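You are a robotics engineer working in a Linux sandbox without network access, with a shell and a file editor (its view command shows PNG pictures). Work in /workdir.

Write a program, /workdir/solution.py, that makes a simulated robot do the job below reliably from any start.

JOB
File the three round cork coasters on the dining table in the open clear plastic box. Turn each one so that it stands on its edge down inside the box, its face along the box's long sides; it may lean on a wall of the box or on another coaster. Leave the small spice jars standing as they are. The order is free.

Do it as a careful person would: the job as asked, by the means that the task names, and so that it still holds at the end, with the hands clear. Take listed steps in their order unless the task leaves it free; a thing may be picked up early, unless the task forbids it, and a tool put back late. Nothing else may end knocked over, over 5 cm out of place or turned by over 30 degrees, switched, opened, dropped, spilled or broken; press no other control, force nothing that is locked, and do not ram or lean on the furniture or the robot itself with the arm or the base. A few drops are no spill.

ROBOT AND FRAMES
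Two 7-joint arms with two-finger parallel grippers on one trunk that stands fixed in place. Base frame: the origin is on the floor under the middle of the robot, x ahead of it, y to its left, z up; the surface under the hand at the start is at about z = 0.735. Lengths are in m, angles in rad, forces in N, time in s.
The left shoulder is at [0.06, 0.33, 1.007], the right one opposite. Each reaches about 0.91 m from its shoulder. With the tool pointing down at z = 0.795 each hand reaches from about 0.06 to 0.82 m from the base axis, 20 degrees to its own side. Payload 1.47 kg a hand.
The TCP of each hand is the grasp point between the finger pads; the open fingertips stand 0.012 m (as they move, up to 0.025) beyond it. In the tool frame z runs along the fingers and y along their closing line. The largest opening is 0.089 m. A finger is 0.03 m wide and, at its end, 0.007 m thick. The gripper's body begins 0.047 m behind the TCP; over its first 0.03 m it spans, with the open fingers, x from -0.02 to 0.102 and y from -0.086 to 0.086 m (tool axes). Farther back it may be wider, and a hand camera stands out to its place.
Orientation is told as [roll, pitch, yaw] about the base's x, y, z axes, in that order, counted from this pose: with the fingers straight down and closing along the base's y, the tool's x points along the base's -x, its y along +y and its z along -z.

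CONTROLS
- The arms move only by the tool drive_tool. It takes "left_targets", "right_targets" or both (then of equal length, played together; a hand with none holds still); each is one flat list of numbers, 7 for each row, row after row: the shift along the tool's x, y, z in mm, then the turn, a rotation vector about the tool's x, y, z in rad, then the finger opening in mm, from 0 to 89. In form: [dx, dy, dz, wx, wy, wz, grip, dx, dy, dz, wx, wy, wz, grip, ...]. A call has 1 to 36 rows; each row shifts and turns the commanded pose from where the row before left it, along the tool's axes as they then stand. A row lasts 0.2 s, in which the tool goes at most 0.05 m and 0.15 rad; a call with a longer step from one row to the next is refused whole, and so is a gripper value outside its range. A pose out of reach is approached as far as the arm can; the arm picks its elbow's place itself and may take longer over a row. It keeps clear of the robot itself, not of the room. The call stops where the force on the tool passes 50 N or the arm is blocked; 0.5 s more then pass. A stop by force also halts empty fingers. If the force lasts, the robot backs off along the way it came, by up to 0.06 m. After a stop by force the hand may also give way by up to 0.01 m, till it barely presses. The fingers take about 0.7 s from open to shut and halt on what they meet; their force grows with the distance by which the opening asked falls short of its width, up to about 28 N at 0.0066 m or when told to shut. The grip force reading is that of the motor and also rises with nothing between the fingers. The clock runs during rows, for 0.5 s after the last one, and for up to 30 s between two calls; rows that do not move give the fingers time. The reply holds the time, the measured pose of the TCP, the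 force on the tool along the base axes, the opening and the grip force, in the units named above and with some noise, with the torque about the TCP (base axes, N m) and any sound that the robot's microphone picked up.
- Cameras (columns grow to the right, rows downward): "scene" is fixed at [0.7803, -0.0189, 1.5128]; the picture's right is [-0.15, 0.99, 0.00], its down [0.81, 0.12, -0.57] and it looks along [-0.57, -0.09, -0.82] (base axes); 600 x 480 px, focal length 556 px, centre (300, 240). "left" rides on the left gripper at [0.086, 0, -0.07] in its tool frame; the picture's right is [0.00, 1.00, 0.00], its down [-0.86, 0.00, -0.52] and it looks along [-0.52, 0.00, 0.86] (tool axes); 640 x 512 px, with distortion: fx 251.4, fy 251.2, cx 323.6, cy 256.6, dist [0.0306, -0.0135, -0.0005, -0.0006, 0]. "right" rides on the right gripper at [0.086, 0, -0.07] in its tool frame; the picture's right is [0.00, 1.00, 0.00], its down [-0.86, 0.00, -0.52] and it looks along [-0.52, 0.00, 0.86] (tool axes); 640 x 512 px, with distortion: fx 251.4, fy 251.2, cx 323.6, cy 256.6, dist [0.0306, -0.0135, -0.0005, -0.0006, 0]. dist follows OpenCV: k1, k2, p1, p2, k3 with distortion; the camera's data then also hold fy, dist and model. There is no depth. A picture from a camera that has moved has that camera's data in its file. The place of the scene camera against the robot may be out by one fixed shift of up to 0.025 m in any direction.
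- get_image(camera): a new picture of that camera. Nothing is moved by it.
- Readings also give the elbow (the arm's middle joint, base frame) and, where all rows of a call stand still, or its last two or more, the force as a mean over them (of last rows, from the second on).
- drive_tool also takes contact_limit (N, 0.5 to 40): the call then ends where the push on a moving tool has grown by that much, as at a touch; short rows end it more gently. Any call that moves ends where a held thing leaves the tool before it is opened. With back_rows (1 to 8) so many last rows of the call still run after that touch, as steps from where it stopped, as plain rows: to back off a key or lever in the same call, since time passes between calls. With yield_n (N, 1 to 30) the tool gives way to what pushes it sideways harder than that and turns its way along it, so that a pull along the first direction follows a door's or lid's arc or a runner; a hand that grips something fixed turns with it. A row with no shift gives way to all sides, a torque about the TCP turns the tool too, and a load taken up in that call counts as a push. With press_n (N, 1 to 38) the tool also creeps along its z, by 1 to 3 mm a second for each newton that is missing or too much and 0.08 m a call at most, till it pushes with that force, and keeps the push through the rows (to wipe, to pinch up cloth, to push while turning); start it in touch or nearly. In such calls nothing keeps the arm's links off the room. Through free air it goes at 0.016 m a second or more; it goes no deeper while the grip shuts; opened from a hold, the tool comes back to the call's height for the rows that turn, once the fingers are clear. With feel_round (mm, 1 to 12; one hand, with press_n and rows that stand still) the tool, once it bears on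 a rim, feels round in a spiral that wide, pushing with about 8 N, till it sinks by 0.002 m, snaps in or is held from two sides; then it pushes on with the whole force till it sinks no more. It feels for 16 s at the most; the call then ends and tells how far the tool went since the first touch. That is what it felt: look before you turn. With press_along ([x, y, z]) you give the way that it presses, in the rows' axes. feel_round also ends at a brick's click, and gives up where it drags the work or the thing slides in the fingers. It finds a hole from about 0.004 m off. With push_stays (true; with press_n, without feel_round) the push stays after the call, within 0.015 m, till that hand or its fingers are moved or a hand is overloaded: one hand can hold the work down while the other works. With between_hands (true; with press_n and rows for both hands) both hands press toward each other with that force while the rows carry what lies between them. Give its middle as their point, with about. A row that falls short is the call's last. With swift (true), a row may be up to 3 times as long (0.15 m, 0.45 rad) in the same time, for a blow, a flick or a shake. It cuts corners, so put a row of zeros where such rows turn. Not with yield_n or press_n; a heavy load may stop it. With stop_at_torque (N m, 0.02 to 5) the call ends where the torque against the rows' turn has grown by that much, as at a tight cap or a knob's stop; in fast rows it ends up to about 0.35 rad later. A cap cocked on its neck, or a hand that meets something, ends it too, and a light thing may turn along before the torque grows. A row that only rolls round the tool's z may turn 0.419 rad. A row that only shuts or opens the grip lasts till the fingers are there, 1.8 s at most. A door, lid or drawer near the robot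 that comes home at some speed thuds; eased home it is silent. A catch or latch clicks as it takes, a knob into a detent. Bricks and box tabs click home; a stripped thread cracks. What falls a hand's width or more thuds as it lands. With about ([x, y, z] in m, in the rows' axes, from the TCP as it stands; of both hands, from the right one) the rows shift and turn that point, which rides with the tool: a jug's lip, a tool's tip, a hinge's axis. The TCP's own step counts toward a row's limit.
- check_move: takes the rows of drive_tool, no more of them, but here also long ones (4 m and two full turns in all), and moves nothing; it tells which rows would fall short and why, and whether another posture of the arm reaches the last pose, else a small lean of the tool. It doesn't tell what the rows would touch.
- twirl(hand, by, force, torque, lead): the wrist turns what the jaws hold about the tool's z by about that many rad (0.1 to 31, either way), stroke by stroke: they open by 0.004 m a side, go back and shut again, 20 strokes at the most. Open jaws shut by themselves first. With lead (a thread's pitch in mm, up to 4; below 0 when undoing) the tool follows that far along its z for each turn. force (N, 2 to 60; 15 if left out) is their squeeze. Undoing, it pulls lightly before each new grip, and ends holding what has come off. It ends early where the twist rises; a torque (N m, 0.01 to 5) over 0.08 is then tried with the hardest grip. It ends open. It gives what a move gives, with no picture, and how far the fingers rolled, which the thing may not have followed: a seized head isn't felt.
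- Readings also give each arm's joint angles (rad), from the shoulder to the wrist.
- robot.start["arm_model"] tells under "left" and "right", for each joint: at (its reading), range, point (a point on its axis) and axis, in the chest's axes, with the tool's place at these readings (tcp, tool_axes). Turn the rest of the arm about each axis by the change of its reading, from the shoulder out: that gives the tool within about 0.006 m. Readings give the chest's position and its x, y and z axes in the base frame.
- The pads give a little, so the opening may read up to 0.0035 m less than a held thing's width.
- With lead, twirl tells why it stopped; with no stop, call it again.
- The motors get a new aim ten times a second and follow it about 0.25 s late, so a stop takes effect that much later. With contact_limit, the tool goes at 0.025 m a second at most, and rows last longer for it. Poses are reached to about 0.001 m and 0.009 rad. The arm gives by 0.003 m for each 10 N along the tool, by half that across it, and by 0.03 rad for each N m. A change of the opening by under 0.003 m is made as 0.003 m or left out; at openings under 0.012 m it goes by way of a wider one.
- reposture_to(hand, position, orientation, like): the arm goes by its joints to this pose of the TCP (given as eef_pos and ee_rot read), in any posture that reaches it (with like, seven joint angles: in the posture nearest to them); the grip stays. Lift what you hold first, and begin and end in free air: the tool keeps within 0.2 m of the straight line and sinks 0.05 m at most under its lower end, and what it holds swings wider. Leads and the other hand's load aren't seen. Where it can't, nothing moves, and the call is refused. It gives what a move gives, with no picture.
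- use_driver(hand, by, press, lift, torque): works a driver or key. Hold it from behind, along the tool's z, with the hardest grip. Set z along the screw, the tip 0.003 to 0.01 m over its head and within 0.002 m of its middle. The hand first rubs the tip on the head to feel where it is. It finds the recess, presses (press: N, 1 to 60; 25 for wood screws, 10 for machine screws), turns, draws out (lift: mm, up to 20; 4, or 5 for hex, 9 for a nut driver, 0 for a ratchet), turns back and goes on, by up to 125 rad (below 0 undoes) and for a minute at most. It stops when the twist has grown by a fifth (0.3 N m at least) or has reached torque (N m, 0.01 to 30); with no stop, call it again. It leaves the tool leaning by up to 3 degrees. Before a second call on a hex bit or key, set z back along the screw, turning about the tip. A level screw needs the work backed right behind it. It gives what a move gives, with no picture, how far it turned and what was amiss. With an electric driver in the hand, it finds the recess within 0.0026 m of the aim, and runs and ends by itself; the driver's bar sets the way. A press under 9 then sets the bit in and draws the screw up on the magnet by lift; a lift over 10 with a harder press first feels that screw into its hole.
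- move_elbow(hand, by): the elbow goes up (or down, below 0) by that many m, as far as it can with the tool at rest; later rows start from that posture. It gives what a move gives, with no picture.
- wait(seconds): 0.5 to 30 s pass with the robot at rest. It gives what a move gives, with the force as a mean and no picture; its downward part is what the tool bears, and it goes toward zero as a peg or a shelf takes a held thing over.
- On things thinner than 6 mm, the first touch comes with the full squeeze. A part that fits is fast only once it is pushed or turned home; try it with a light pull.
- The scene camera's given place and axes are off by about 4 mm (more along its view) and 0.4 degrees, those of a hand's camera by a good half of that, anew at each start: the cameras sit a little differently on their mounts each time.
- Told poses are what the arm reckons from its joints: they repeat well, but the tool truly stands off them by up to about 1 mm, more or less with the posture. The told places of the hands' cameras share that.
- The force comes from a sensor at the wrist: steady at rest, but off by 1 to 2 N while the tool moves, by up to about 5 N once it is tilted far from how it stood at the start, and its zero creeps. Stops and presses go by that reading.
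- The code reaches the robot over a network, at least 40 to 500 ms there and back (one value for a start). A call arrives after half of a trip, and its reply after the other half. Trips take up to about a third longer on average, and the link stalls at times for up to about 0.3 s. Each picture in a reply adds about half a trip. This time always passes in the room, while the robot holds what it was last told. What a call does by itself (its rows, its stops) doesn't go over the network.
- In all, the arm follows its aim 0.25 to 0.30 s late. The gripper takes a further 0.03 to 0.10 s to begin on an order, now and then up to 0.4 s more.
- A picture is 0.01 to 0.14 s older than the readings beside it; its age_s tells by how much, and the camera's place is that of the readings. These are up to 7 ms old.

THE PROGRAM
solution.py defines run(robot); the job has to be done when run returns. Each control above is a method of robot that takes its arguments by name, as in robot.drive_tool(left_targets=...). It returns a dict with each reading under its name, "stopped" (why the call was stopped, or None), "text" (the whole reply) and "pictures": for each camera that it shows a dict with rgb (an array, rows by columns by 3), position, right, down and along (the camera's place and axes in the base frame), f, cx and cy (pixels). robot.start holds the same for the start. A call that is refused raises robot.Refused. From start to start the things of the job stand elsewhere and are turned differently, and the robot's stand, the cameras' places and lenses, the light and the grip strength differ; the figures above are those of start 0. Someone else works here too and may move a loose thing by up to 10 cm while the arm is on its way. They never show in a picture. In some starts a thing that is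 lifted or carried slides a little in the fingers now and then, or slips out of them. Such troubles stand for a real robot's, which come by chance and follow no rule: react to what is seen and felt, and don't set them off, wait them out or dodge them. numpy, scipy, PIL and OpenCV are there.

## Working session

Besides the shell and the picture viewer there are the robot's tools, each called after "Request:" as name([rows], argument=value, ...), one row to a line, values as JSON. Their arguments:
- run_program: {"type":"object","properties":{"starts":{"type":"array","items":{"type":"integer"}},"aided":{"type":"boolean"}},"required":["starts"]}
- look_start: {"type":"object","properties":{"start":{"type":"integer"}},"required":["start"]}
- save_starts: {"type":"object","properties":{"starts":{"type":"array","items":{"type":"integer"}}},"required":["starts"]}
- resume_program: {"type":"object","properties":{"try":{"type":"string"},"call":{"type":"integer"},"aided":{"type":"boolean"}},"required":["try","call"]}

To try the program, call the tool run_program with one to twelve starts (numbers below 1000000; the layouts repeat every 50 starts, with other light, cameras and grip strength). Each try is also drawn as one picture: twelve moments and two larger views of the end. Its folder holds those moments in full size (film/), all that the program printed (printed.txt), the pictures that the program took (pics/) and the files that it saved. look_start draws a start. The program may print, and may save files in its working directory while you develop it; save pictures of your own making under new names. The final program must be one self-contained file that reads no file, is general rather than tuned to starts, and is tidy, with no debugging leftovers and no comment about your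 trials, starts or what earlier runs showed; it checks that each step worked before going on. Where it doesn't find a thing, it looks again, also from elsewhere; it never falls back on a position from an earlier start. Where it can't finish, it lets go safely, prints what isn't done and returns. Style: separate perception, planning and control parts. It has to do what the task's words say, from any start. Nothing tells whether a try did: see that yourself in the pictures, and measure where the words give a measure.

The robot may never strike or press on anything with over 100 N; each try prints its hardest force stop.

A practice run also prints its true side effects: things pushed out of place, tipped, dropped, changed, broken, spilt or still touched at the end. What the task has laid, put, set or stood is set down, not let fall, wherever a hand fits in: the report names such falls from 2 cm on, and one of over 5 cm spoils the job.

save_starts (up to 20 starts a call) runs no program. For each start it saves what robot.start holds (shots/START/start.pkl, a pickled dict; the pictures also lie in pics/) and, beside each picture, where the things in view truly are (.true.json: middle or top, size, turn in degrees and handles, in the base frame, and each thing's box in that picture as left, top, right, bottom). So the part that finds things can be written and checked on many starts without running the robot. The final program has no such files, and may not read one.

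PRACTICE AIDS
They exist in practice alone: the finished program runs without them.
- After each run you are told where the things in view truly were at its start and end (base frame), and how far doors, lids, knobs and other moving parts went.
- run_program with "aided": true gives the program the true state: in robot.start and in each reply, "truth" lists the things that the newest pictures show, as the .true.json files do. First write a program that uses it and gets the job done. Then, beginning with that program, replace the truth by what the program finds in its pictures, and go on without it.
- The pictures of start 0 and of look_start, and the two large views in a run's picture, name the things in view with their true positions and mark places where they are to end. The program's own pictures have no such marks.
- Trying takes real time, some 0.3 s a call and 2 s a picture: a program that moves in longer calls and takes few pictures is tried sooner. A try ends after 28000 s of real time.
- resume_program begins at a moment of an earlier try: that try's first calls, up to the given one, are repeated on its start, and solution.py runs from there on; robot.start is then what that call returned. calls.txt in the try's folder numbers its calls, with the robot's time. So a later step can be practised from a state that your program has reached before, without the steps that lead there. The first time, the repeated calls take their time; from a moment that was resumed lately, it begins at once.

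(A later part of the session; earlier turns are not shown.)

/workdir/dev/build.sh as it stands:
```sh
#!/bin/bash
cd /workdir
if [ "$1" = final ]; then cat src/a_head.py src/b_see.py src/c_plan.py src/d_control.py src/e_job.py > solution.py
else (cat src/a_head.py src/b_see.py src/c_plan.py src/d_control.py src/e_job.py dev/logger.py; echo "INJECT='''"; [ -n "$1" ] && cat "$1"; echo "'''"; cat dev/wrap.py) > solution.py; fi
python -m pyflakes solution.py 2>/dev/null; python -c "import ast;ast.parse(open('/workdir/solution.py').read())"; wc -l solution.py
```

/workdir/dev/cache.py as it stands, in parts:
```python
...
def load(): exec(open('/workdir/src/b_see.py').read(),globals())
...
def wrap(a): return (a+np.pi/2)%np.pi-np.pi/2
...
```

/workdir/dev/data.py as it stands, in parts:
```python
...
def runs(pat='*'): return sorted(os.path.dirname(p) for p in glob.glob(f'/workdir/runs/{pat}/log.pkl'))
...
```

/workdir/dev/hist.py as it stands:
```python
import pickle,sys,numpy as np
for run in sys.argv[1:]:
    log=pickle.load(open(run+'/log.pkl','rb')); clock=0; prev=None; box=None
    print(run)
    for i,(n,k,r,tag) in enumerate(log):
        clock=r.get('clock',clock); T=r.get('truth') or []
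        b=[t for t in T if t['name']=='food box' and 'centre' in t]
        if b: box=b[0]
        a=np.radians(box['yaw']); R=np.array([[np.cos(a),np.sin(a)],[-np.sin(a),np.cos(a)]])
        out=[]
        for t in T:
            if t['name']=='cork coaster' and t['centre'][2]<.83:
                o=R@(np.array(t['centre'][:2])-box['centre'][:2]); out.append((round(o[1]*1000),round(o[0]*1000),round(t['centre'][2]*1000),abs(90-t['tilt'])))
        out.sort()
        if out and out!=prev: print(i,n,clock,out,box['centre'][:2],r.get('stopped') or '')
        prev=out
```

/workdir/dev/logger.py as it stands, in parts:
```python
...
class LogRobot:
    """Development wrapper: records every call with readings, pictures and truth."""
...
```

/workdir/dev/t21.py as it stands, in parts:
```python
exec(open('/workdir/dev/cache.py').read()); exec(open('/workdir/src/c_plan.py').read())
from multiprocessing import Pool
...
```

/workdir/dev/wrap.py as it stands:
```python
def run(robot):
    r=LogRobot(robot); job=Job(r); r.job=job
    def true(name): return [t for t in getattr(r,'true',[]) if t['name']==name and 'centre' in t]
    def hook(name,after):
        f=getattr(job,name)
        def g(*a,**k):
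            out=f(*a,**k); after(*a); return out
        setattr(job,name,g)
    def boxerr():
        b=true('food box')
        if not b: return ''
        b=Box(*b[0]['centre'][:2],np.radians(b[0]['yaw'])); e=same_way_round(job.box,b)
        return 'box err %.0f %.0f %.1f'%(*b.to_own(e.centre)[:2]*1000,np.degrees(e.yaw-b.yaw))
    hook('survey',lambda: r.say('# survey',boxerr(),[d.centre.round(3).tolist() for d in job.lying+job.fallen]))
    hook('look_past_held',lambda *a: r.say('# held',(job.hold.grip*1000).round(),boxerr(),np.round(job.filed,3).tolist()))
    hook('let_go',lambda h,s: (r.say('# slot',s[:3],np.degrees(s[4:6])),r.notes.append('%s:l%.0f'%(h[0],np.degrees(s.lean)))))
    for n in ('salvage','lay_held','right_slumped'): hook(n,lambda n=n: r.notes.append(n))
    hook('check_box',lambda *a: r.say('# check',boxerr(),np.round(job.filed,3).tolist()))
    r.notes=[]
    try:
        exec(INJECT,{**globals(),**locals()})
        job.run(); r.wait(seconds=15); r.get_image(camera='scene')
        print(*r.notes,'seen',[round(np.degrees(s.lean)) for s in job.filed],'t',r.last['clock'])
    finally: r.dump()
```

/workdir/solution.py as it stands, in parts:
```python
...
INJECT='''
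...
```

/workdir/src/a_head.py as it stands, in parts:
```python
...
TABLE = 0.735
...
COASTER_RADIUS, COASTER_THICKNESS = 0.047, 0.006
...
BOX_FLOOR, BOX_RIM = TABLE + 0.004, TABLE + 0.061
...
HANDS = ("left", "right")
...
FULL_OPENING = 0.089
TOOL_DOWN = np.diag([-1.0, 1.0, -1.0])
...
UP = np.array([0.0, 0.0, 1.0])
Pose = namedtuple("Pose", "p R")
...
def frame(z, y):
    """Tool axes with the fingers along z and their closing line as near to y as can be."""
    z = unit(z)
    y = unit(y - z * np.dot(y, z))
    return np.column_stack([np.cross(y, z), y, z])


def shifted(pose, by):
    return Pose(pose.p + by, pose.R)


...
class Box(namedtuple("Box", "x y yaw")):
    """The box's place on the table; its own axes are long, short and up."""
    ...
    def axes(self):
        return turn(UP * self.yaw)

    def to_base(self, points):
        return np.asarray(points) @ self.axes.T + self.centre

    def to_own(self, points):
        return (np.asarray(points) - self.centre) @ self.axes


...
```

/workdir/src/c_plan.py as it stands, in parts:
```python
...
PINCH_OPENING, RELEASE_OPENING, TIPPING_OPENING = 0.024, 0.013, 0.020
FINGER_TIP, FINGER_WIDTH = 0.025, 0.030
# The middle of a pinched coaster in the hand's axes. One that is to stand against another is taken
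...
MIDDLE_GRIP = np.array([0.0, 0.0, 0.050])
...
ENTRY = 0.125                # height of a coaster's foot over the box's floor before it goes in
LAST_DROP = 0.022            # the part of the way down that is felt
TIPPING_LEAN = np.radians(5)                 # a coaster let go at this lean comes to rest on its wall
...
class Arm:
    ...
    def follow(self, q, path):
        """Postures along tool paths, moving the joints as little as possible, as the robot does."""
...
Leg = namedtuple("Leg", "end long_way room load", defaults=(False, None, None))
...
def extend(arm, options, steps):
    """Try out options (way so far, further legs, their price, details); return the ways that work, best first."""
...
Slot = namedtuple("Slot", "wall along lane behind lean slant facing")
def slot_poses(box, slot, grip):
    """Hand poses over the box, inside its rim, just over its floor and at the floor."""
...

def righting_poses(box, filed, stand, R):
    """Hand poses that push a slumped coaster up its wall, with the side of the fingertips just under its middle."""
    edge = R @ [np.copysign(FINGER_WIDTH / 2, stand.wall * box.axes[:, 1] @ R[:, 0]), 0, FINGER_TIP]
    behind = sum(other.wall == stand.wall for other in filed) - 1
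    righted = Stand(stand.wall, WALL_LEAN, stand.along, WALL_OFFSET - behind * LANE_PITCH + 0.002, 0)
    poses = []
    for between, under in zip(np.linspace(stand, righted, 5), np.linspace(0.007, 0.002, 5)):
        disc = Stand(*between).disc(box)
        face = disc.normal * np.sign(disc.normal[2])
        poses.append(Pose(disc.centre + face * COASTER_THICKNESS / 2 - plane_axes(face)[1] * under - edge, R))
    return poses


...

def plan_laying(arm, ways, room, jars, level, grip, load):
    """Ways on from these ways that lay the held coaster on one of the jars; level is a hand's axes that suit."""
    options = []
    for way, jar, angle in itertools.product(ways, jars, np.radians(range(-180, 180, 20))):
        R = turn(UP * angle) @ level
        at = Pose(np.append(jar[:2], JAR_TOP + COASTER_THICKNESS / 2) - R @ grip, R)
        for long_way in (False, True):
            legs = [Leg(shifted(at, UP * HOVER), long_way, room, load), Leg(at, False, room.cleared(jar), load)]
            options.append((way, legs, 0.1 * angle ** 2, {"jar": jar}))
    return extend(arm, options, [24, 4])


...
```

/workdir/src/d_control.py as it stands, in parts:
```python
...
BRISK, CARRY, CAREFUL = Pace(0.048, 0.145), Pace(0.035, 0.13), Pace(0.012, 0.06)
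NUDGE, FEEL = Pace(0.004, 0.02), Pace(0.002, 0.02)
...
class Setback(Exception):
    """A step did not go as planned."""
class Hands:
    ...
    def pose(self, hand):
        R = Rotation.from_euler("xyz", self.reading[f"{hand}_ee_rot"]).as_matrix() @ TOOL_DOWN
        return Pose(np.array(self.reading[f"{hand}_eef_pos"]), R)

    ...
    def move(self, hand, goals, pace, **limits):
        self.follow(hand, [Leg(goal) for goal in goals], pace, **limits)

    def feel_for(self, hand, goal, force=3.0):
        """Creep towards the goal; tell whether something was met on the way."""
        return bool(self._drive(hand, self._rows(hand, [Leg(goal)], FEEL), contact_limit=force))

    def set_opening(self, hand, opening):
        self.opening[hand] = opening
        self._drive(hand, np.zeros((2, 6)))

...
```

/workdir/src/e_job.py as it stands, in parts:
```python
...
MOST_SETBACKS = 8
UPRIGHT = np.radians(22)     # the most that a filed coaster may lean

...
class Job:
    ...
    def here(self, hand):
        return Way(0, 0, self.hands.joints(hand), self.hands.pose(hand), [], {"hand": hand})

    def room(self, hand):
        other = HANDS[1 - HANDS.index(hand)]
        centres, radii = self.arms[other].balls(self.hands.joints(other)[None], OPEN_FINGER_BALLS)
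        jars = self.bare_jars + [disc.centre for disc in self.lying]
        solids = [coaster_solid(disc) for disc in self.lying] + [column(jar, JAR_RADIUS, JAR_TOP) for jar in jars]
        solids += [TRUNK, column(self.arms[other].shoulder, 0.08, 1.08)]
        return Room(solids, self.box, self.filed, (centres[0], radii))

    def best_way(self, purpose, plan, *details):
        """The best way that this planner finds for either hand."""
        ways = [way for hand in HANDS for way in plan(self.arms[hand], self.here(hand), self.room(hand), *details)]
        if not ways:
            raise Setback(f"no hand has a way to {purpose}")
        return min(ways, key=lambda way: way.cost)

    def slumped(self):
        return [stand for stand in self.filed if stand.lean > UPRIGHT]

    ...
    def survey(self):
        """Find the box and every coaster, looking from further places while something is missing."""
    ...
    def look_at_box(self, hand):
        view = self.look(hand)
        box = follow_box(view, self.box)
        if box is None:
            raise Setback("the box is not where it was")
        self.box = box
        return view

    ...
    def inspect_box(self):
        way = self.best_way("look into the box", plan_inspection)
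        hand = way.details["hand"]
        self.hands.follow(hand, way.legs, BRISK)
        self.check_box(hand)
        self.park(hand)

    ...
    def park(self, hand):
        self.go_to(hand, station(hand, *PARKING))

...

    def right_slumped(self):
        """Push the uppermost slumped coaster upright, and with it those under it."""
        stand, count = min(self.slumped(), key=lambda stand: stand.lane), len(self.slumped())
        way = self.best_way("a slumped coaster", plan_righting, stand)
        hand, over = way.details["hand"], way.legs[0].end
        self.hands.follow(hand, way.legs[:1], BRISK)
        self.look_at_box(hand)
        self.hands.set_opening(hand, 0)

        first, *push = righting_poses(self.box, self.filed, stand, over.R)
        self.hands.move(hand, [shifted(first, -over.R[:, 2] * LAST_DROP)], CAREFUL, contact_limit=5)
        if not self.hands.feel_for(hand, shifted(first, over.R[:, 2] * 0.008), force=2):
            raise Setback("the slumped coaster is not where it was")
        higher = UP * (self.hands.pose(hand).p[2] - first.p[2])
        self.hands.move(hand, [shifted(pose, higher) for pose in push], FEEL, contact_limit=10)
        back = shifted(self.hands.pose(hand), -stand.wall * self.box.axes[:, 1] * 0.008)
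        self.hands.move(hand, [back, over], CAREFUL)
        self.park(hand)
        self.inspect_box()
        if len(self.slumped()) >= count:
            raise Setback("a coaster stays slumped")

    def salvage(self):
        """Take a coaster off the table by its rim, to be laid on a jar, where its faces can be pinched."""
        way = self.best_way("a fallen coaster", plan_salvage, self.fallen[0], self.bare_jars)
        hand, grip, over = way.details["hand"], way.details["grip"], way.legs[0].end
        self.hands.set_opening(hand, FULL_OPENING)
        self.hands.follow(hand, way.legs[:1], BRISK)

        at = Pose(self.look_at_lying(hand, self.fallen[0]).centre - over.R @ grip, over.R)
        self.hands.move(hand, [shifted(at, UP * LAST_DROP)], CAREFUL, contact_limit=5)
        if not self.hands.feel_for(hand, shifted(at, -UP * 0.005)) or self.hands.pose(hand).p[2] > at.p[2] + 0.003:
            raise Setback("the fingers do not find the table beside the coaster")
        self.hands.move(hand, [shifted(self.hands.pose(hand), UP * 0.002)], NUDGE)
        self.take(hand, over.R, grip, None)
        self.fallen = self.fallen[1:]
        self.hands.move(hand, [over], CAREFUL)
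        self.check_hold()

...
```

View /workdir/runs/021_start28/film.png

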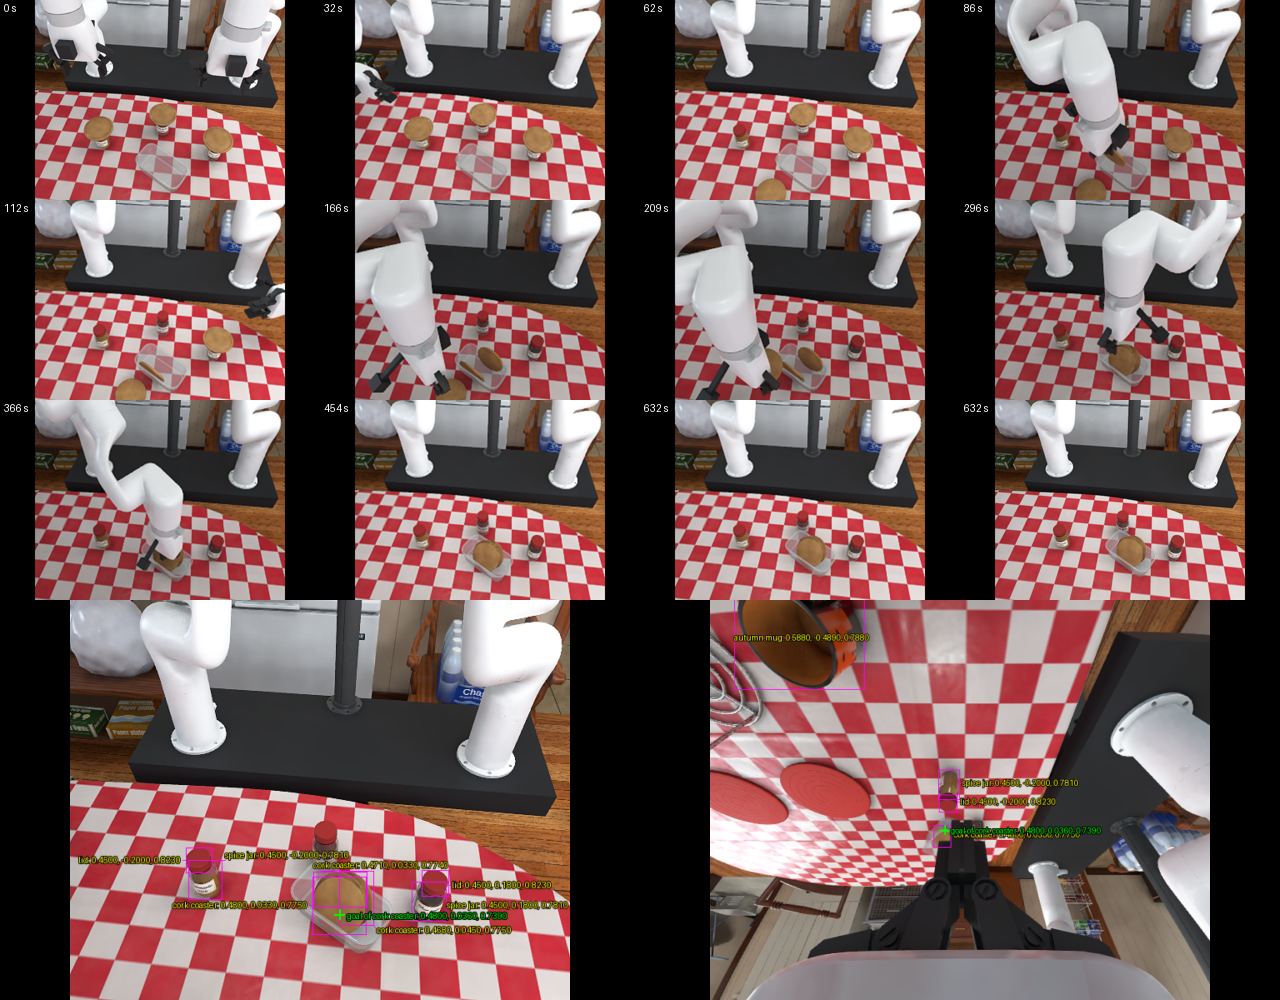

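```bash
cd /workdir && python dev/hist.py runs/021_start28 | cut -c1-170 | sed -n 1,60p; grep -v '^ ' runs/021_start28/trace.txt | awk '$1>=96 && $1<=135' | sed -E 's/\[[-0-9., ]{35,}\]//' | cut -c1-200
```

```text
runs/021_start28
16 drive_tool 44.6 [(-110, -35, 738, 90)] [0.532, 0.013] 
40 drive_tool 91.0 [(-110, -35, 738, 90), (-34, -11, 807, 7)] [0.532, 0.013] 
41 drive_tool 94.4 [(-109, -33, 738, 90), (-34, -11, 785, 7)] [0.532, 0.011] stopped in row 14 (right hand): the force on the tool changed by as much as was asked; the co
60 drive_tool 131.2 [(-109, -33, 738, 90), (-34, -11, 785, 7), (33, 12, 809, 7)] [0.532, 0.011] 
61 drive_tool 134.6 [(-110, -34, 738, 90), (-33, -11, 785, 7), (32, 10, 786, 7)] [0.532, 0.012] stopped in row 14 (left hand): the force on the tool changed by as much as
62 drive_tool 135.7 [(-110, -34, 738, 90), (-33, -11, 785, 7), (32, 10, 786, 8)] [0.532, 0.012] 
72 drive_tool 158.8 [(-110, -32, 738, 90), (-33, -11, 785, 7), (32, 10, 786, 8)] [0.532, 0.012] stopped in row 12 (right hand): the force on the tool changed by as much a
91 drive_tool 201.9 [(-109, -32, 738, 90), (-33, -11, 785, 7), (32, 10, 786, 8)] [0.532, 0.012] stopped in row 14 (right hand): the force on the tool changed by as much a
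93 drive_tool 203.9 [(-108, -30, 738, 90), (-33, -11, 785, 7), (32, 10, 786, 8)] [0.532, 0.012] 
94 drive_tool 209.5 [(-33, -11, 785, 7), (32, 10, 786, 8)] [0.532, 0.012] 
95 drive_tool 211.3 [(-1, -11, 775, 42), (7, -8, 775, 42), (16, 9, 775, 42)] [0.532, 0.012] stopped in row 5 (right hand): the held thing left the tool; the commanded pos
131 drive_tool 277.3 [(-2, -11, 775, 42), (7, -8, 775, 42), (16, 9, 775, 42)] [0.532, 0.012] 
132 drive_tool 280.5 [(-1, -11, 774, 43), (7, -8, 774, 43), (16, 8, 775, 42)] [0.533, 0.011] stopped in row 13 (right hand): the force on the tool changed by as much as w
133 drive_tool 284.9 [(1, -6, 775, 42), (9, -9, 775, 41), (17, 4, 775, 41)] [0.515, 0.017] 
134 drive_tool 289.9 [(-1, -6, 775, 42), (7, -8, 774, 42), (15, 3, 775, 42)] [0.514, 0.017] 
174 drive_tool 358.8 [(-1, -6, 775, 42), (7, -9, 774, 42), (15, 2, 775, 42)] [0.515, 0.017] 
175 drive_tool 361.9 [(-1, -6, 774, 43), (7, -10, 774, 43), (15, 0, 774, 43)] [0.516, 0.016] stopped in row 13 (right hand): the force on the tool changed by as much as w
176 drive_tool 366.3 [(0, -4, 775, 41), (9, -9, 775, 41), (16, 2, 775, 41)] [0.497, 0.026] 
177 drive_tool 371.3 [(-1, -4, 775, 42), (7, -8, 774, 42), (15, 2, 775, 42)] [0.497, 0.026] 
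217 drive_tool 441.8 [(-2, -3, 775, 42), (6, -7, 774, 42), (15, 3, 775, 42)] [0.497, 0.026] 
218 drive_tool 442.9 [(-2, -3, 775, 42), (7, -6, 774, 42), (15, 3, 775, 42)] [0.497, 0.026] stopped in row 3 (right hand): the force on the tool changed by as much as was
219 drive_tool 447.5 [(-1, -3, 774, 42), (7, -6, 774, 42), (15, 2, 774, 42)] [0.497, 0.026] 
220 drive_tool 452.1 [(-1, -3, 775, 42), (8, -7, 774, 42), (15, 2, 775, 42)] [0.497, 0.026] 
261 drive_tool 523.4 [(-1, -3, 775, 42), (7, -8, 774, 42), (15, 2, 775, 42)] [0.497, 0.026] stopped in row 19 (right hand): the force on the tool changed by as much as wa
263 drive_tool 525.5 [(-2, -3, 775, 42), (6, -7, 774, 42), (14, 2, 775, 42)] [0.497, 0.027] 
300 drive_tool 597.0 [(-1, -4, 774, 43), (7, -9, 774, 42), (15, 2, 775, 42)] [0.499, 0.026] stopped in row 14 (right hand): the force on the tool changed by as much as wa
301 drive_tool 601.6 [(0, -2, 775, 42), (8, -6, 775, 42), (15, 2, 775, 42)] [0.48, 0.036] 
302 drive_tool 606.5 [(-2, -3, 775, 42), (6, -7, 774, 42), (15, 2, 775, 42)] [0.48, 0.036] 
96 reposture_to run/withdraw/park/go_to/reposture left t 212.2  [0.4208, 0.4205, 1.0598]  F [-0.8, 0.0, 0.1] w 0.0884 
97 reposture_to run/withdraw/park/go_to/reposture right t 214.8  [0.4208, -0.4193, 1.06]  F [0.3, 0.8, -0.2] w 0.0743 
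98 reposture_to run/g/survey/go_to/reposture left t 217.4  [0.4997, 0.1508, 1.07]  F [-0.5, -0.3, 0.2] w 0.0884 
99 get_image run/g/survey/look/picture left
100 reposture_to g/survey/park/go_to/reposture left t 220.2  [0.4207, 0.4198, 1.0606]  F [-0.6, 0.0, 0.2] w 0.0884 
101 reposture_to run/g/survey/go_to/reposture right t 222.7  [0.5, -0.1516, 1.0702]  F [-0.1, 0.4, -0.2] w 0.0743 
102 get_image run/g/survey/look/picture right
103 reposture_to g/survey/park/go_to/reposture right t 225.5  [0.4206, -0.4195, 1.0601]  F [0.2, 0.7, 0.1] w 0.0743 
104 drive_tool survey/inspect_box/follow/faulty left t 230.3  [0.532, 0.0126, 0.9618]  F [-0.6, 0.1, 0.1] w 0.0884 
105 drive_tool g/check_box/set_opening/faulty left t 231.3  [0.532, 0.0126, 0.9619]  F [-0.7, 0.1, 0.0] w 0.0884 
106 get_image g/check_box/look_at_box/look/picture left
107 reposture_to survey/inspect_box/park/go_to/reposture left t 234.6  [0.4186, 0.4211, 1.061]  F [-1.2, -0.4, 0.6] w 0.0884 
108 reposture_to run/g/survey/go_to/reposture left t 236.2  [0.6204, 0.2995, 1.0201]  F [-0.7, -0.1, 0.4] w 0.0884 
109 get_image run/g/survey/look/picture left
110 reposture_to g/survey/park/go_to/reposture left t 237.8  [0.4194, 0.4206, 1.06]  F [-0.7, 0.0, 0.4] w 0.0884 
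111 reposture_to run/g/survey/go_to/reposture right t 239.2  [0.6207, -0.2987, 1.02]  F [-0.3, 0.6, -0.5] w 0.0743 
112 get_image run/g/survey/look/picture right
113 reposture_to g/survey/park/go_to/reposture right t 240.8  [0.4197, -0.4197, 1.0604]  F [0.2, 0.8, 0.1] w 0.0743 
114 drive_tool survey/inspect_box/follow/faulty left t 245.0  [0.5332, 0.0128, 0.9611]  F [-0.8, 0.0, 0.2] w 0.0884 
115 drive_tool g/check_box/set_opening/faulty left t 246.0  [0.533, 0.013, 0.9611]  F [-0.8, 0.0, 0.4] w 0.0884 
116 get_image g/check_box/look_at_box/look/picture left
117 reposture_to survey/inspect_box/park/go_to/reposture left t 249.8  [0.42, 0.4193, 1.0604]  F [-0.7, -0.2, 0.2] w 0.0884 
118 reposture_to run/g/survey/go_to/reposture left t 251.1  [0.4, 0.3995, 1.0701]  F [-0.8, 0.1, 0.0] w 0.0884 
119 get_image run/g/survey/look/picture left
120 reposture_to g/survey/park/go_to/reposture left t 252.4  [0.42, 0.4197, 1.0606]  F [-1.0, -0.1, 0.0] w 0.0884 
121 reposture_to run/g/survey/go_to/reposture right t 253.7  [0.3998, -0.4002, 1.0699]  F [-0.2, -0.1, -0.2] w 0.0743 
122 get_image run/g/survey/look/picture right
123 reposture_to g/survey/park/go_to/reposture right t 255.0  [0.421, -0.4203, 1.0597]  F [0.4, 0.7, -0.5] w 0.0743 
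124 drive_tool survey/inspect_box/follow/faulty left t 260.1  [0.5343, 0.0146, 0.9619]  F [-1.0, 0.0, 0.4] w 0.0884 
125 drive_tool g/check_box/set_opening/faulty left t 261.1  [0.5342, 0.0146, 0.9619]  F [-1.0, 0.0, 0.4] w 0.0884 
126 get_image g/check_box/look_at_box/look/picture left
127 reposture_to survey/inspect_box/park/go_to/reposture left t 265.1  [0.4212, 0.4192, 1.0602]  F [-1.0, -0.2, 0.0] w 0.0884 
128 drive_tool g/right_slumped/follow/faulty right t 268.9  [0.5458, -0.0094, 0.9649]  F [-0.2, 0.3, -0.3] w 0.0743 
129 get_image g/right_slumped/look_at_box/look/picture right
130 drive_tool g/right_slumped/set_opening/faulty right t 270.6  [0.5459, -0.0093, 0.965]  F [-0.2, 0.1, -0.4] w 0.0 
131 drive_tool right_slumped/move/follow/faulty right t 277.3  [0.5473, -0.0067, 0.8172]  F [-0.3, 0.2, -0.2] w 0.0 
132 drive_tool g/right_slumped/feel_for/faulty right t 280.5 STOP stopped in row 13 (right hand): the force on the tool changed by as much as was asked; the commanded pose now lies on the row's line, 
133 drive_tool right_slumped/move/follow/faulty right t 284.9  [0.5186, 0.0092, 0.8115]  F [0.4, 0.2, 0.0] w 0.0 
134 drive_tool right_slumped/move/follow/faulty right t 289.9  [0.5452, -0.0086, 0.9658]  F [-0.1, 0.3, -0.6] w 0.0 
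135 reposture_to g/right_slumped/park/go_to/reposture right t 291.5  [0.42, -0.4202, 1.0598]  F [-0.1, 0.9, 0.0] w 0.0 
```

```bash
cd /workdir && cat > dev/t22.py <<'EOF'
exec(open('/workdir/dev/data.py').read())
import sys
for run in runs(sys.argv[1]):
    log=pickle.load(open(run+'/log.pkl','rb'))
    for i,(n,k,r,tag) in enumerate(log):
        if ('salvage' in tag or 'lay_held' in tag) and 'left_eef_pos' in r and n=='drive_tool':
            h='left' if 'left_targets' in k else 'right'
            P=Pose(np.array(r[h+'_eef_pos']),Rotation.from_euler('xyz',r[h+'_ee_rot']).as_matrix()@TOOL_DOWN)
            C=[t for t in (r.get('truth') or []) if t['name']=='cork coaster']
            if not C: continue
            t=min(C,key=lambda t:np.linalg.norm(np.array(t['centre'])-P.p))
            print(os.path.basename(run),i,tag.split('/')[-3:-1],'z %.4f'%P.p[2],'w',r[h+'_width'],'gf',r[h+'_gripper_force'],((np.array(t['centre'])-P.p)@P.R*1000).round(),t['tilt'],(r['stopped'] or '')[:60])
EOF
python dev/t22.py '021_start2[89]' | cut -c1-190; python dev/t22.py '020_start31' | grep -E "take|gf [1-9][0-9]|left the"| cut -c1-190
```

```text
021_start28 68 ['salvage', 'set_opening'] z 1.0600 w 0.0884 gf 0.0 [-306. -134.  384.] 83 
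021_start28 69 ['salvage', 'follow'] z 0.9463 w 0.0884 gf 0.0 [-115.   -0.  161.] 83 
021_start28 71 ['move', 'follow'] z 0.7683 w 0.0884 gf 0.1 [-33.   2.  30.] 180 
021_start28 72 ['salvage', 'feel_for'] z 0.7513 w 0.0888 gf 1.3 [-34.   2.  13.] 180 stopped in row 12 (right hand): the force on the tool change
021_start28 87 ['salvage', 'set_opening'] z 1.0598 w 0.0884 gf 0.1 [-307. -135.  383.] 83 
021_start28 88 ['salvage', 'follow'] z 0.9463 w 0.0884 gf 0.0 [-113.  -20.  161.] 83 
021_start28 90 ['move', 'follow'] z 0.7687 w 0.0884 gf 0.0 [-34.   1.  31.] 180 
021_start28 91 ['salvage', 'feel_for'] z 0.7477 w 0.0884 gf 0.2 [-34.   2.  10.] 180 stopped in row 14 (right hand): the force on the tool change
021_start28 92 ['move', 'follow'] z 0.7492 w 0.0884 gf 0.0 [-34.   2.  11.] 180 
021_start28 93 ['take', 'set_opening'] z 0.7497 w 0.0844 gf 24.8 [-35.   0.  12.] 180 
021_start28 94 ['move', 'follow'] z 0.9457 w 0.0844 gf 25.0 [-34.  -1.  12.] 179 
021_start28 95 ['lay_held', 'follow'] z 0.9493 w 0.0743 gf 0.0 [-69.  19. 174.] 132 stopped in row 5 (right hand): the held thing left the tool;
021_start29 86 ['salvage', 'set_opening'] z 1.0600 w 0.0888 gf 0.1 [-309.  193.  383.] 99 
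021_start29 87 ['salvage', 'follow'] z 0.9466 w 0.0888 gf 0.1 [ 37.   3. 209.] 0 
021_start29 89 ['move', 'follow'] z 0.7691 w 0.0888 gf 0.1 [35. -0. 31.] 0 
021_start29 90 ['salvage', 'feel_for'] z 0.7477 w 0.0888 gf 0.4 [35. -0. 10.] 0 stopped in row 13 (left hand): the force on the tool changed
021_start29 91 ['move', 'follow'] z 0.7497 w 0.0888 gf 0.1 [35.  0. 12.] 0 
021_start29 92 ['take', 'set_opening'] z 0.7500 w 0.0837 gf 27.9 [35.  0. 12.] 0 
021_start29 93 ['move', 'follow'] z 0.9453 w 0.0837 gf 27.4 [35. -0. 11.] 0 
021_start29 94 ['lay_held', 'follow'] z 0.9575 w 0.0837 gf 27.6 [35. -0. 12.] 1 
021_start29 95 ['move', 'follow'] z 0.8651 w 0.0837 gf 27.6 [35.  0. 11.] 0 
021_start29 96 ['lay_held', 'feel_for'] z 0.8462 w 0.0837 gf 27.3 [35. -0. 11.] 0 stopped in row 13 (left hand): the force on the tool changed
021_start29 97 ['lay_held', 'set_opening'] z 0.8461 w 0.0888 gf 0.2 [35. -0. 12.] 0 
021_start29 98 ['move', 'follow'] z 0.9579 w 0.0888 gf 0.0 [ 35.  -0. 124.] 0 
020_start31 74 ['take', 'set_opening'] z 0.7496 w 0.084 gf 20.1 [-34.  -1.  12.] 180 
020_start31 75 ['move', 'follow'] z 0.7888 w 0.0748 gf 0.1 [-55.  -1.  51.] 180 stopped in row 8 (right hand): the held thing left the tool;
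020_start31 95 ['take', 'set_opening'] z 0.7495 w 0.0852 gf 22.2 [-34.   1.  12.] 180 
020_start31 96 ['move', 'follow'] z 0.8044 w 0.0748 gf 0.1 [-30.   0.  66.] 180 stopped in row 9 (right hand): the held thing left the tool;
020_start31 116 ['take', 'set_opening'] z 0.7496 w 0.0848 gf 21.2 [-34.   0.  12.] 180 
020_start31 117 ['move', 'follow'] z 0.7551 w 0.0748 gf 0.0 [-50.  -4.  17.] 180 stopped in row 2 (right hand): the held thing left the tool;
020_start31 137 ['take', 'set_opening'] z 0.7509 w 0.08 gf 13.7 [-38.  -0.  13.] 180 
020_start31 138 ['move', 'follow'] z 0.7779 w 0.0736 gf 0.0 [-38.   0.  40.] 180 stopped in row 6 (right hand): the held thing left the tool;
020_start31 158 ['take', 'set_opening'] z 0.7504 w 0.0824 gf 23.1 [-36.   0.  12.] 180 
020_start31 159 ['move', 'follow'] z 0.9449 w 0.0824 gf 23.3 [-37.  -0.  12.] 180 
020_start31 160 ['lay_held', 'follow'] z 0.9576 w 0.0824 gf 23.9 [-36.  -1.  12.] 180 
020_start31 161 ['move', 'follow'] z 0.8653 w 0.082 gf 23.6 [-36.  -0.  12.] 180 
020_start31 162 ['lay_held', 'feel_for'] z 0.8465 w 0.082 gf 23.3 [-36.   1.  11.] 180 stopped in row 12 (right hand): the force on the tool change
```

```bash
cd /workdir && python - <<'EOF'
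p='src/c_plan.py'; s=open(p).read()
a=s.index('def righting_poses'); b=s.index('def plan_laying')
s=s[:a]+'''def righting_poses(box, stand, R):
    """Hand poses at which the shut fingertips come under a slumped coaster's top and swing it to the other wall.

    That is the wall at which its foot lies, so nothing has to slide and the light box stays where it is.
    """
    wall = stand.wall * box.axes[:, 1]
    toe = R @ [-np.clip(10 * R[2, 0], -1, 1) * FINGER_WIDTH / 2, -np.sign(wall @ R[:, 1]) * FINGER_THICKNESS, FINGER_TIP]
    heel = box.to_base([stand.along, stand.wall * (stand.lane + COASTER_THICKNESS / 2), BOX_FLOOR])
    lean, reach = np.linspace([stand.lean, 0.091], [-TIPPING_LEAN, 0.084], 7).T[..., None]
    arc = heel + reach * (UP * np.cos(lean) + wall * np.sin(lean))
    arc[:, 2] = np.maximum(arc[:, 2], BOX_RIM + 0.001)
    return [Pose(point - toe, R) for point in [arc[0] + wall * 0.012, *arc]]


def plan_righting(arm, way, room, stand):
    """Ways to reach down outside the box to a slumped coaster and to swing it upright."""
    near, options = room._replace(box=None, filed=[]), []
    for lean, slant, facing in itertools.product((0.2, 0, -0.15), np.radians(range(-36, 37, 12)), (1, -1)):
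        R = slot_poses(room.box, Slot(stand.wall, 0, 0, [], lean, slant, facing), MIDDLE_GRIP)[0].R
        first, *_, last = righting_poses(room.box, stand, R)
        for long_way in (False, True):
            legs = [Leg(shifted(first, UP * ENTRY), long_way, room), Leg(first, False, near), Leg(last, False, near)]
            options.append((way, legs, 10 * (lean - 0.2) ** 2 + 4 * slant ** 2, {}))
    return extend(arm, options, [24, 6, 4])


'''+s[b:]
s=s.replace("FINGER_TIP, FINGER_WIDTH = 0.025, 0.030","FINGER_TIP, FINGER_WIDTH, FINGER_THICKNESS = 0.025, 0.030, 0.007")
open(p,'w').write(s)

p='src/e_job.py'; s=open(p).read()
a=s.index('    def right_slumped'); b=s.index('    def salvage')
s=s[:a]+'''    def right_slumped(self):
        """Swing the lowest slumped coaster upright, and with it those that lie on it."""
        stand, count = max(self.slumped(), key=lambda stand: stand.lane), len(self.slumped())
        way = self.best_way("a slumped coaster", plan_righting, stand)
        hand, over = way.details["hand"], way.legs[0].end
        self.hands.follow(hand, way.legs[:1], BRISK)
        self.look_at_box(hand)
        self.hands.set_opening(hand, 0)

        beside, *swing = righting_poses(self.box, stand, over.R)
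        self.hands.move(hand, [shifted(beside, UP * LAST_DROP)], CARRY)
        self.hands.move(hand, [beside, *swing], NUDGE, contact_limit=8)
        back = shifted(swing[-1], stand.wall * self.box.axes[:, 1] * 0.008)
        self.hands.move(hand, [back, over], CAREFUL)
        self.park(hand)
        self.inspect_box()
        if len(self.slumped()) >= count:
            raise Setback("a coaster stays slumped")

'''+s[b:]
s=s.replace("UPRIGHT = np.radians(22) ","UPRIGHT = np.radians(30) ")
open(p,'w').write(s)

p='dev/wrap.py'; s=open(p).read()
s=s.replace("    r=LogRobot(robot); job=Job(r); r.job=job\n","""    r=LogRobot(robot); now=r.start
    if 'SRC=' in INJECT:
        first=pickle.load(open('/workdir/'+INJECT.split("SRC='")[1].split("'")[0]+'/log.pkl','rb'))[0][2]
        for p in first['pictures'].values(): p['rgb']=cv2.imdecode(p['rgb'],1)[...,::-1].copy()
        r.start=first
    job=Job(r); r.job=job
    if 'SRC=' in INJECT:
        job.hands.reading=r.wait(seconds=0.5)
        for h in HANDS: job.hands.set_opening(h,FULL_OPENING)
""")
open(p,'w').write(s)
EOF
for r in 020_start27 020_start28 020_start29 020_start33; do python dev/hist.py runs/$r | tail -1 | cut -c1-150; grep -n "DROP" -A4 runs/$r/trace.txt | cut -c1-90; done; sed -n 1,3p runs/020_start28/calls.txt; sed -n 24,34p runs/020_start28/calls.txt | cut -c1-100
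```

```text
39 reposture_to 103.3 [(-10, -7, 773, 46), (-2, -23, 773, 46)] [0.624, 0.167] 
54:# DROP 0.9627794649008098
55-39 reposture_to run/withdraw/park/go_to/reposture left t 103.3  [0.42, 0.4203, 1.0604] 
56-40 reposture_to run/withdraw/park/go_to/reposture right t 104.3  [0.4199, -0.4201, 1.06
57-41 reposture_to run/g/survey/go_to/reposture left t 107.0  [0.5004, 0.1509, 1.0701] [0.
58-42 get_image run/g/survey/look/picture left
17 drive_tool 45.4 [(-3, -23, 770, 50)] [0.532, 0.013] 
26:# DROP 0.7118707626111209
27-20 reposture_to run/withdraw/park/go_to/reposture left t 49.8  [0.4197, 0.42, 1.06] [-0
28-21 reposture_to run/withdraw/park/go_to/reposture right t 52.2  [0.4192, -0.4205, 1.060
29-22 reposture_to run/g/survey/go_to/reposture left t 54.1  [0.5001, 0.1493, 1.0699] [0.3
30-23 get_image run/g/survey/look/picture left
36 drive_tool 95.4 [(-9, 1, 772, 47), (-1, -15, 773, 47)] [0.597, -0.023] 
55:# DROP 0.554925902231905
56-40 reposture_to run/withdraw/park/go_to/reposture left t 101.9  [0.4198, 0.4203, 1.0599
57-41 reposture_to run/withdraw/park/go_to/reposture right t 104.9  [0.4208, -0.4192, 1.05
58-42 reposture_to run/g/survey/go_to/reposture left t 107.7  [0.5, 0.1499, 1.0702] [0.398
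59-43 get_image run/g/survey/look/picture left
39 reposture_to 101.3 [(-9, -7, 772, 46), (34, 6, 785, 7)] [0.611, 0.104] 
54:# DROP 0.955656889172846
55-39 reposture_to run/withdraw/park/go_to/reposture left t 101.3  [0.4195, 0.4204, 1.0601
56-40 reposture_to run/withdraw/park/go_to/reposture right t 103.1  [0.42, -0.4201, 1.0603
57-41 reposture_to run/g/survey/go_to/reposture left t 105.1  [0.5002, 0.1496, 1.0699] [0.
58-42 get_image run/g/survey/look/picture left
1 6.2 s reposture_to
2 6.2 s get_image
3 8.3 s reposture_to
24 56.1 s reposture_to
25 58.7 s reposture_to
26 58.8 s get_image
27 60.6 s reposture_to
28 64.6 s drive_tool
29 64.7 s get_image
30 66.8 s reposture_to
31 67.6 s reposture_to
32 69.2 s reposture_to
33 71.8 s reposture_to
34 71.8 s get_image
```

```bash
cd /workdir && python - <<'EOF'
p='dev/wrap.py'; s=open(p).read()
s=s.replace("""        first=pickle.load(open('/workdir/'+INJECT.split("SRC='")[1].split("'")[0]+'/log.pkl','rb'))[0][2]
""","""        logs=[pickle.load(open('/workdir/runs/'+n+'/log.pkl','rb')) for n in INJECT.split("SRC='")[1].split("'")[0].split()]
        first=min(logs,key=lambda L:min(abs(e[2]['clock']-now['clock'])+100*np.abs(np.subtract(e[2]['left_joint angles'],now['left_joint angles'])).sum() for e in L if 'clock' in e[2]))[0][2]
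""")
open(p,'w').write(s)
EOF
cat > dev/inj_res.py <<'EOF'
SRC='020_start27 020_start28 020_start29 020_start33 021_start28'
def stop(): raise KeyboardInterrupt
job.pinch_next=lambda: setattr(job,'lying',[])
EOF
dev/build.sh dev/inj_res.py
```

```text
1363 solution.py
```

Request:
resume_program(try="020_start28", call=21, aided=true)

```text
start 28: the program ran to its end; ended at 505 s after 197 calls; force stops 0; side effects: none; picture: runs/022_start28/film.png
truly, at the start (base frame, m): cork coaster middle [0.37, 0.0, 0.834], turned 90.0 degrees; food box top [0.532, 0.013, 0.739], turned 60.0 degrees; cork coaster middle [0.45, 0.18, 0.834], turned 90.0 degrees; cork coaster middle [0.45, -0.2, 0.834], turned 90.0 degrees; spice jar middle [0.45, -0.2, 0.781], turned 90.0 degrees; spice jar middle [0.45, 0.18, 0.781], turned 90.0 degrees; spice jar middle [0.37, 0.0, 0.781], turned 90.0 degrees; food box middle [0.532, 0.013, 0.765], turned 60.0 degrees; autumn mug middle [0.588, -0.489, 0.788], turned -130.0 degrees
truly, at the end (base frame, m): cork coaster middle [0.37, 0.0, 0.834], turned 90.0 degrees; food box top [0.532, 0.013, 0.739], turned 59.0 degrees; cork coaster middle [0.45, 0.18, 0.834], turned 90.0 degrees; cork coaster middle [0.523, -0.008, 0.77], turned 153.0 degrees; lid middle [0.45, -0.2, 0.823], turned 90.0 degrees; autumn mug middle [0.588, -0.489, 0.788], turned -130.0 degrees; spice jar middle [0.45, -0.2, 0.781], turned 90.0 degrees; spice jar middle [0.45, 0.18, 0.781], turned 90.0 degrees; plastic tub middle [0.445, -0.71, 0.805], turned 90.0 degrees; oilcloth clip middle [0.232, -0.58, 0.723], turned 90.0 degrees
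Setback: a coaster stays slumped.
Setback: a coaster stays slumped.
Setback: a coaster stays slumped.
Setback: a coaster stays slumped.
Setback: a coaster stays slumped.
Setback: a coaster stays slumped.
Setback: a coaster stays slumped.
Setback: a coaster stays slumped.
Not done: only 0 of 3 coasters are seen to stand upright in the box.
seen [48] t 505.1
```

```bash
cd /workdir && python dev/hist.py runs/022_start28 | cut -c1-150 | head -20; grep -v '^ ' runs/022_start28/trace.txt | sed -n 1,45p | sed -E 's/\[[-0-9., ]{35,}\]//' | cut -c1-170 | grep -E "right_slumped|^#"
```

```text
runs/022_start28
# check box err 0 -0 -0.5 [[-1.0, 0.84, -0.023, 0.033, 0.008]]
# survey  [[0.372, 0.001, 0.834], [0.451, 0.179, 0.834]]
14 drive_tool run/g/right_slumped/follow right t 79.0  [0.5768, -0.0411, 0.9466]  F [0.2, 0.4, 0.2] w 0.0888 
15 get_image g/right_slumped/look_at_box/look/picture right
16 drive_tool run/g/right_slumped/set_opening right t 80.8  [0.5769, -0.0411, 0.9469]  F [0.3, 0.3, 0.3] w 0.0 
17 drive_tool g/right_slumped/move/follow right t 82.4  [0.5744, -0.0371, 0.8447]  F [0.4, 0.2, 0.1] w 0.0 
18 drive_tool g/right_slumped/move/follow right t 90.2  [0.526, -0.008, 0.8458]  F [0.4, 0.3, 0.1] w 0.0 
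19 drive_tool g/right_slumped/move/follow right t 93.4  [0.5, 0.0073, 0.8463]  F [0.5, 0.3, -0.2] w 0.0 
20 drive_tool g/right_slumped/move/follow right t 97.8  [0.5753, -0.0398, 0.9474]  F [0.2, 0.5, -0.4] w 0.0 
21 reposture_to g/right_slumped/park/go_to/reposture right t 100.3  [0.4197, -0.4204, 1.0601]  F [0.7, 1.0, -0.3] w 0.0 
22 drive_tool g/right_slumped/inspect_box/follow left t 103.8  [0.5344, 0.015, 0.9628]  F [-0.5, -0.1, 0.0] w 0.0888 
# check box err 0 -0 -0.4 [[-1.0, 0.844, -0.023, 0.033, 0.01]]
25 reposture_to right_slumped/inspect_box/park/go_to/reposture left t 107.0  [0.4202, 0.4205, 1.0604]  F [-1.0, 0.2, 0.0] w 0.0888 
# check box err 0 -0 -0.7 [[-1.0, 0.845, -0.023, 0.033, 0.014]]
# survey  [[0.372, 0.001, 0.834], [0.45, 0.18, 0.834]]
38 drive_tool run/g/right_slumped/follow right t 134.4  [0.5741, -0.0405, 0.9484]  F [0.3, 0.4, 0.1] w 0.0 
39 get_image g/right_slumped/look_at_box/look/picture right
40 drive_tool run/g/right_slumped/set_opening right t 135.6  [0.5742, -0.0405, 0.9484]  F [0.5, 0.4, 0.2] w 0.0 Traceback (most recent call last):
  File "/workdir/dev/hist.py", line 9, in <module>
    a=np.radians(box['yaw']); R=np.array([[np.cos(a),np.sin(a)],[-np.sin(a),np.cos(a)]])
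                 ~~~^^^^^^^
TypeError: 'NoneType' object is not subscriptable
```

```bash
cd /workdir && sed -i "s/        a=np.radians(box\['yaw'\])/        if box is None: continue\n        a=np.radians(box['yaw'])/" dev/hist.py && python dev/hist.py runs/022_start28 | cut -c1-150 | head -20; python - <<'EOF'
exec(open('/workdir/dev/data.py').read())
log=pickle.load(open('runs/022_start28/log.pkl','rb'))
for i in (15,17,18,19):
    n,k,r,tag=log[i]
    T=r['truth']; b=[t for t in T if t['name']=='food box' and 'centre' in t][0]; box=Box(*b['centre'][:2],np.radians(b['yaw']))
    if i==15: print([t for t in T if t['name'] in('cork coaster','food box')]); continue
    R=Rotation.from_euler('xyz',r['right_ee_rot']).as_matrix()@TOOL_DOWN; p=np.array(r['right_eef_pos'])
    print(i,(box.to_own(p+R[:,2]*.025)*1000).round(1),(box.axes.T@R).round(2).tolist(),list(r['pictures']))
EOF
```

```text
runs/022_start28
4 reposture_to 58.2 [(-3, -23, 770, 50)] [0.532, 0.013] 
[{'name': 'cork coaster', 'centre': [0.37, 0.0, 0.834], 'size': [0.094, 0.094, 0.006], 'yaw': 90.0, 'tilt': 0, 'foot_top_z': [0.831, 0.837]}, {'name': 'food box', 'top': [0.532, 0.013, 0.739], 'size': [0.13, 0.058], 'yaw': 60.0}, {'name': 'cork coaster', 'centre': [0.45, 0.18, 0.834], 'size': [0.094, 0.094, 0.006], 'yaw': 90.0, 'tilt': 0, 'foot_top_z': [0.831, 0.837]}, {'name': 'cork coaster', 'centre': [0.523, -0.008, 0.77], 'size': [0.094, 0.094, 0.006], 'yaw': 153.0, 'tilt': 40, 'foot_top_z': [0.737, 0.804]}, {'name': 'food box', 'centre': [0.532, 0.013, 0.765], 'size': [0.162, 0.09, 0.061], 'yaw': 60.0, 'tilt': 0, 'foot_top_z': [0.735, 0.796]}]
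17 [-22.1 -56.8 820.2] [[1.0, -0.01, 0.01], [-0.01, -0.98, 0.2], [0.0, -0.2, -0.98]] []
18 [-21.1  -0.3 821.3] [[1.0, -0.0, 0.0], [-0.0, -0.98, 0.2], [0.0, -0.2, -0.98]] []
19 [-20.8  29.9 821.8] [[1.0, -0.0, 0.0], [-0.0, -0.98, 0.2], [0.0, -0.2, -0.98]] []
```

```bash
cd /workdir && cat > dev/inj_exp.py <<'EOF'
SRC='020_start27 020_start28 020_start29 020_start33 021_start28'
def state(tag):
    T=r.true; b=[t for t in T if t['name']=='food box' and 'centre' in t][0]; box=Box(*b['centre'][:2],np.radians(b['yaw']))
    C=[((box.to_own(t['centre'])*1000).round().tolist(),abs(90-t['tilt'])) for t in T if t['name']=='cork coaster' and t['centre'][2]<.83]
    P=job.hands.pose('right')
    print(tag,(box.to_own(P.p+P.R[:,2]*.025)*1000).round(1),C,b['centre'][:2],r.last['right_contact_force'])
def exp():
    job.survey(); H=job.hands; hand='right'; stand=job.filed[0]
    way=[w for w in plan_righting(job.arms[hand],job.here(hand),job.room(hand),stand)][0]
    H.follow(hand,way.legs[:1],BRISK); H.set_opening(hand,0)
    R=frame(-UP,way.legs[0].end.R[:,1]); box=job.box
    p=box.to_base([stand.along,stand.wall*0.09,TABLE+0.025])
    H.move(hand,[Pose(p+UP*.15,R),Pose(p+UP*.01,R)],CARRY); H.feel_for(hand,Pose(p-UP*.006,R),force=2); state('table')
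    H.move(hand,[Pose(p+UP*.1,R)],CARRY)
    p=box.to_base([stand.along,stand.wall*0.050,BOX_RIM+0.025])
    H.move(hand,[Pose(p+UP*.008,R)],CARRY); H.feel_for(hand,Pose(p-UP*.006,R),force=1); state('rim')
    z=H.pose(hand).p[2]+.0005
    for y,dz in ((.046,0),(.043,.002),(.040,.005),(.035,.009),(.030,.013),(.02,.019),(.01,.023),(0,.026),(-.015,.028),(-.03,.028)):
        H.move(hand,[Pose(box.to_base([stand.along,stand.wall*y,z+dz]),R)],FEEL); r.get_image(camera='scene'); state(y)
job.run=exp
EOF
dev/build.sh dev/inj_exp.py
```

```text
1380 solution.py
```

Request:
resume_program(try="020_start28", call=21, aided=true)

```text
start 28: the program ran to its end; ended at 125 s after 42 calls; force stops 0; side effects: none; picture: runs/023_start28/film.png
truly, at the start (base frame, m): cork coaster middle [0.37, 0.0, 0.834], turned 90.0 degrees; food box top [0.532, 0.013, 0.739], turned 60.0 degrees; cork coaster middle [0.45, 0.18, 0.834], turned 90.0 degrees; cork coaster middle [0.45, -0.2, 0.834], turned 90.0 degrees; spice jar middle [0.45, -0.2, 0.781], turned 90.0 degrees; spice jar middle [0.45, 0.18, 0.781], turned 90.0 degrees; spice jar middle [0.37, 0.0, 0.781], turned 90.0 degrees; food box middle [0.532, 0.013, 0.765], turned 60.0 degrees; autumn mug middle [0.588, -0.489, 0.788], turned -130.0 degrees
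truly, at the end (base frame, m): cork coaster middle [0.37, 0.0, 0.834], turned 90.0 degrees; food box top [0.523, 0.018, 0.739], turned 57.0 degrees; cork coaster middle [0.45, 0.18, 0.834], turned 90.0 degrees; cork coaster middle [0.515, -0.001, 0.77], turned 159.0 degrees; food box middle [0.523, 0.018, 0.765], turned 57.0 degrees; spice jar middle [0.37, 0.0, 0.781], turned 90.0 degrees; spice jar middle [0.45, 0.18, 0.781], turned 90.0 degrees; lid middle [0.45, -0.2, 0.823], turned 90.0 degrees; spice jar middle [0.45, -0.2, 0.781], turned 90.0 degrees; round trivet middle [0.772, -0.139, 0.739], turned 90.0 degrees
table [-22.1 -91.6 735.1] [([-23.0, -3.0, 770.0], 50)] [0.531, 0.014] [0.7, 0.1, 0.3]
rim [-23.2 -52.8 789.2] [([-23.0, -3.0, 770.0], 50)] [0.53, 0.014] [0.3, 0.2, -0.2]
0.046 [-21.6 -52.6 789.6] [([-20.0, -3.0, 770.0], 50)] [0.527, 0.016] [0.1, 0.2, -0.3]
0.043 [-21.4 -52.3 792. ] [([-20.0, -4.0, 770.0], 50)] [0.525, 0.017] [0.1, 0.1, -0.5]
0.04 [-21.3 -50.1 794.7] [([-21.0, -3.0, 770.0], 50)] [0.524, 0.018] [0.1, 0.2, -0.4]
0.035 [-21.3 -45.8 799.1] [([-21.0, -3.0, 770.0], 50)] [0.524, 0.018] [0.2, 0.5, -0.2]
0.03 [-21.6 -41.8 802.4] [([-20.0, -4.0, 770.0], 50)] [0.523, 0.018] [0.0, 0.4, -0.5]
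0.02 [-21.9 -31.1 808.6] [([-20.0, -4.0, 770.0], 50)] [0.523, 0.018] [0.3, 0.2, -0.7]
0.01 [-22.1 -22.  813.1] [([-20.0, -4.0, 770.0], 50)] [0.523, 0.018] [0.1, 0.2, -0.4]
0 [-22.3 -10.6 815.5] [([-20.0, -4.0, 770.0], 50)] [0.523, 0.018] [0.1, 0.0, -0.2]
-0.015 [-23.3   3.9 817.5] [([-20.0, -4.0, 770.0], 50)] [0.523, 0.018] [0.0, 0.3, -0.1]
-0.03 [-24.3  18.4 817.3] [([-20.0, -4.0, 770.0], 50)] [0.523, 0.018] [0.2, 0.3, -0.3]
seen [49] t 124.4
```

```bash
cd /workdir && python - <<'EOF'
p='dev/inj_exp.py'; s=open(p).read()
a=s.index("    p=box.to_base([stand.along,stand.wall*0.09")
s=s[:a]+'''    poses=righting_poses(box,stand,R)
    H.move(hand,[shifted(poses[0],UP*.02)],CARRY)
    for i,P in enumerate(poses):
        H.move(hand,[P],NUDGE,contact_limit=8); r.get_image(camera='scene'); state(i)
job.run=exp
'''
open(p,'w').write(s)
p='src/c_plan.py'; s=open(p).read()
s=s.replace("np.linspace([stand.lean, 0.091], [-TIPPING_LEAN, 0.084], 7)","np.linspace([stand.lean, 0.086], [-TIPPING_LEAN, 0.080], 7)")
open(p,'w').write(s)
EOF
dev/build.sh dev/inj_exp.py
```

```text
1376 solution.py
```

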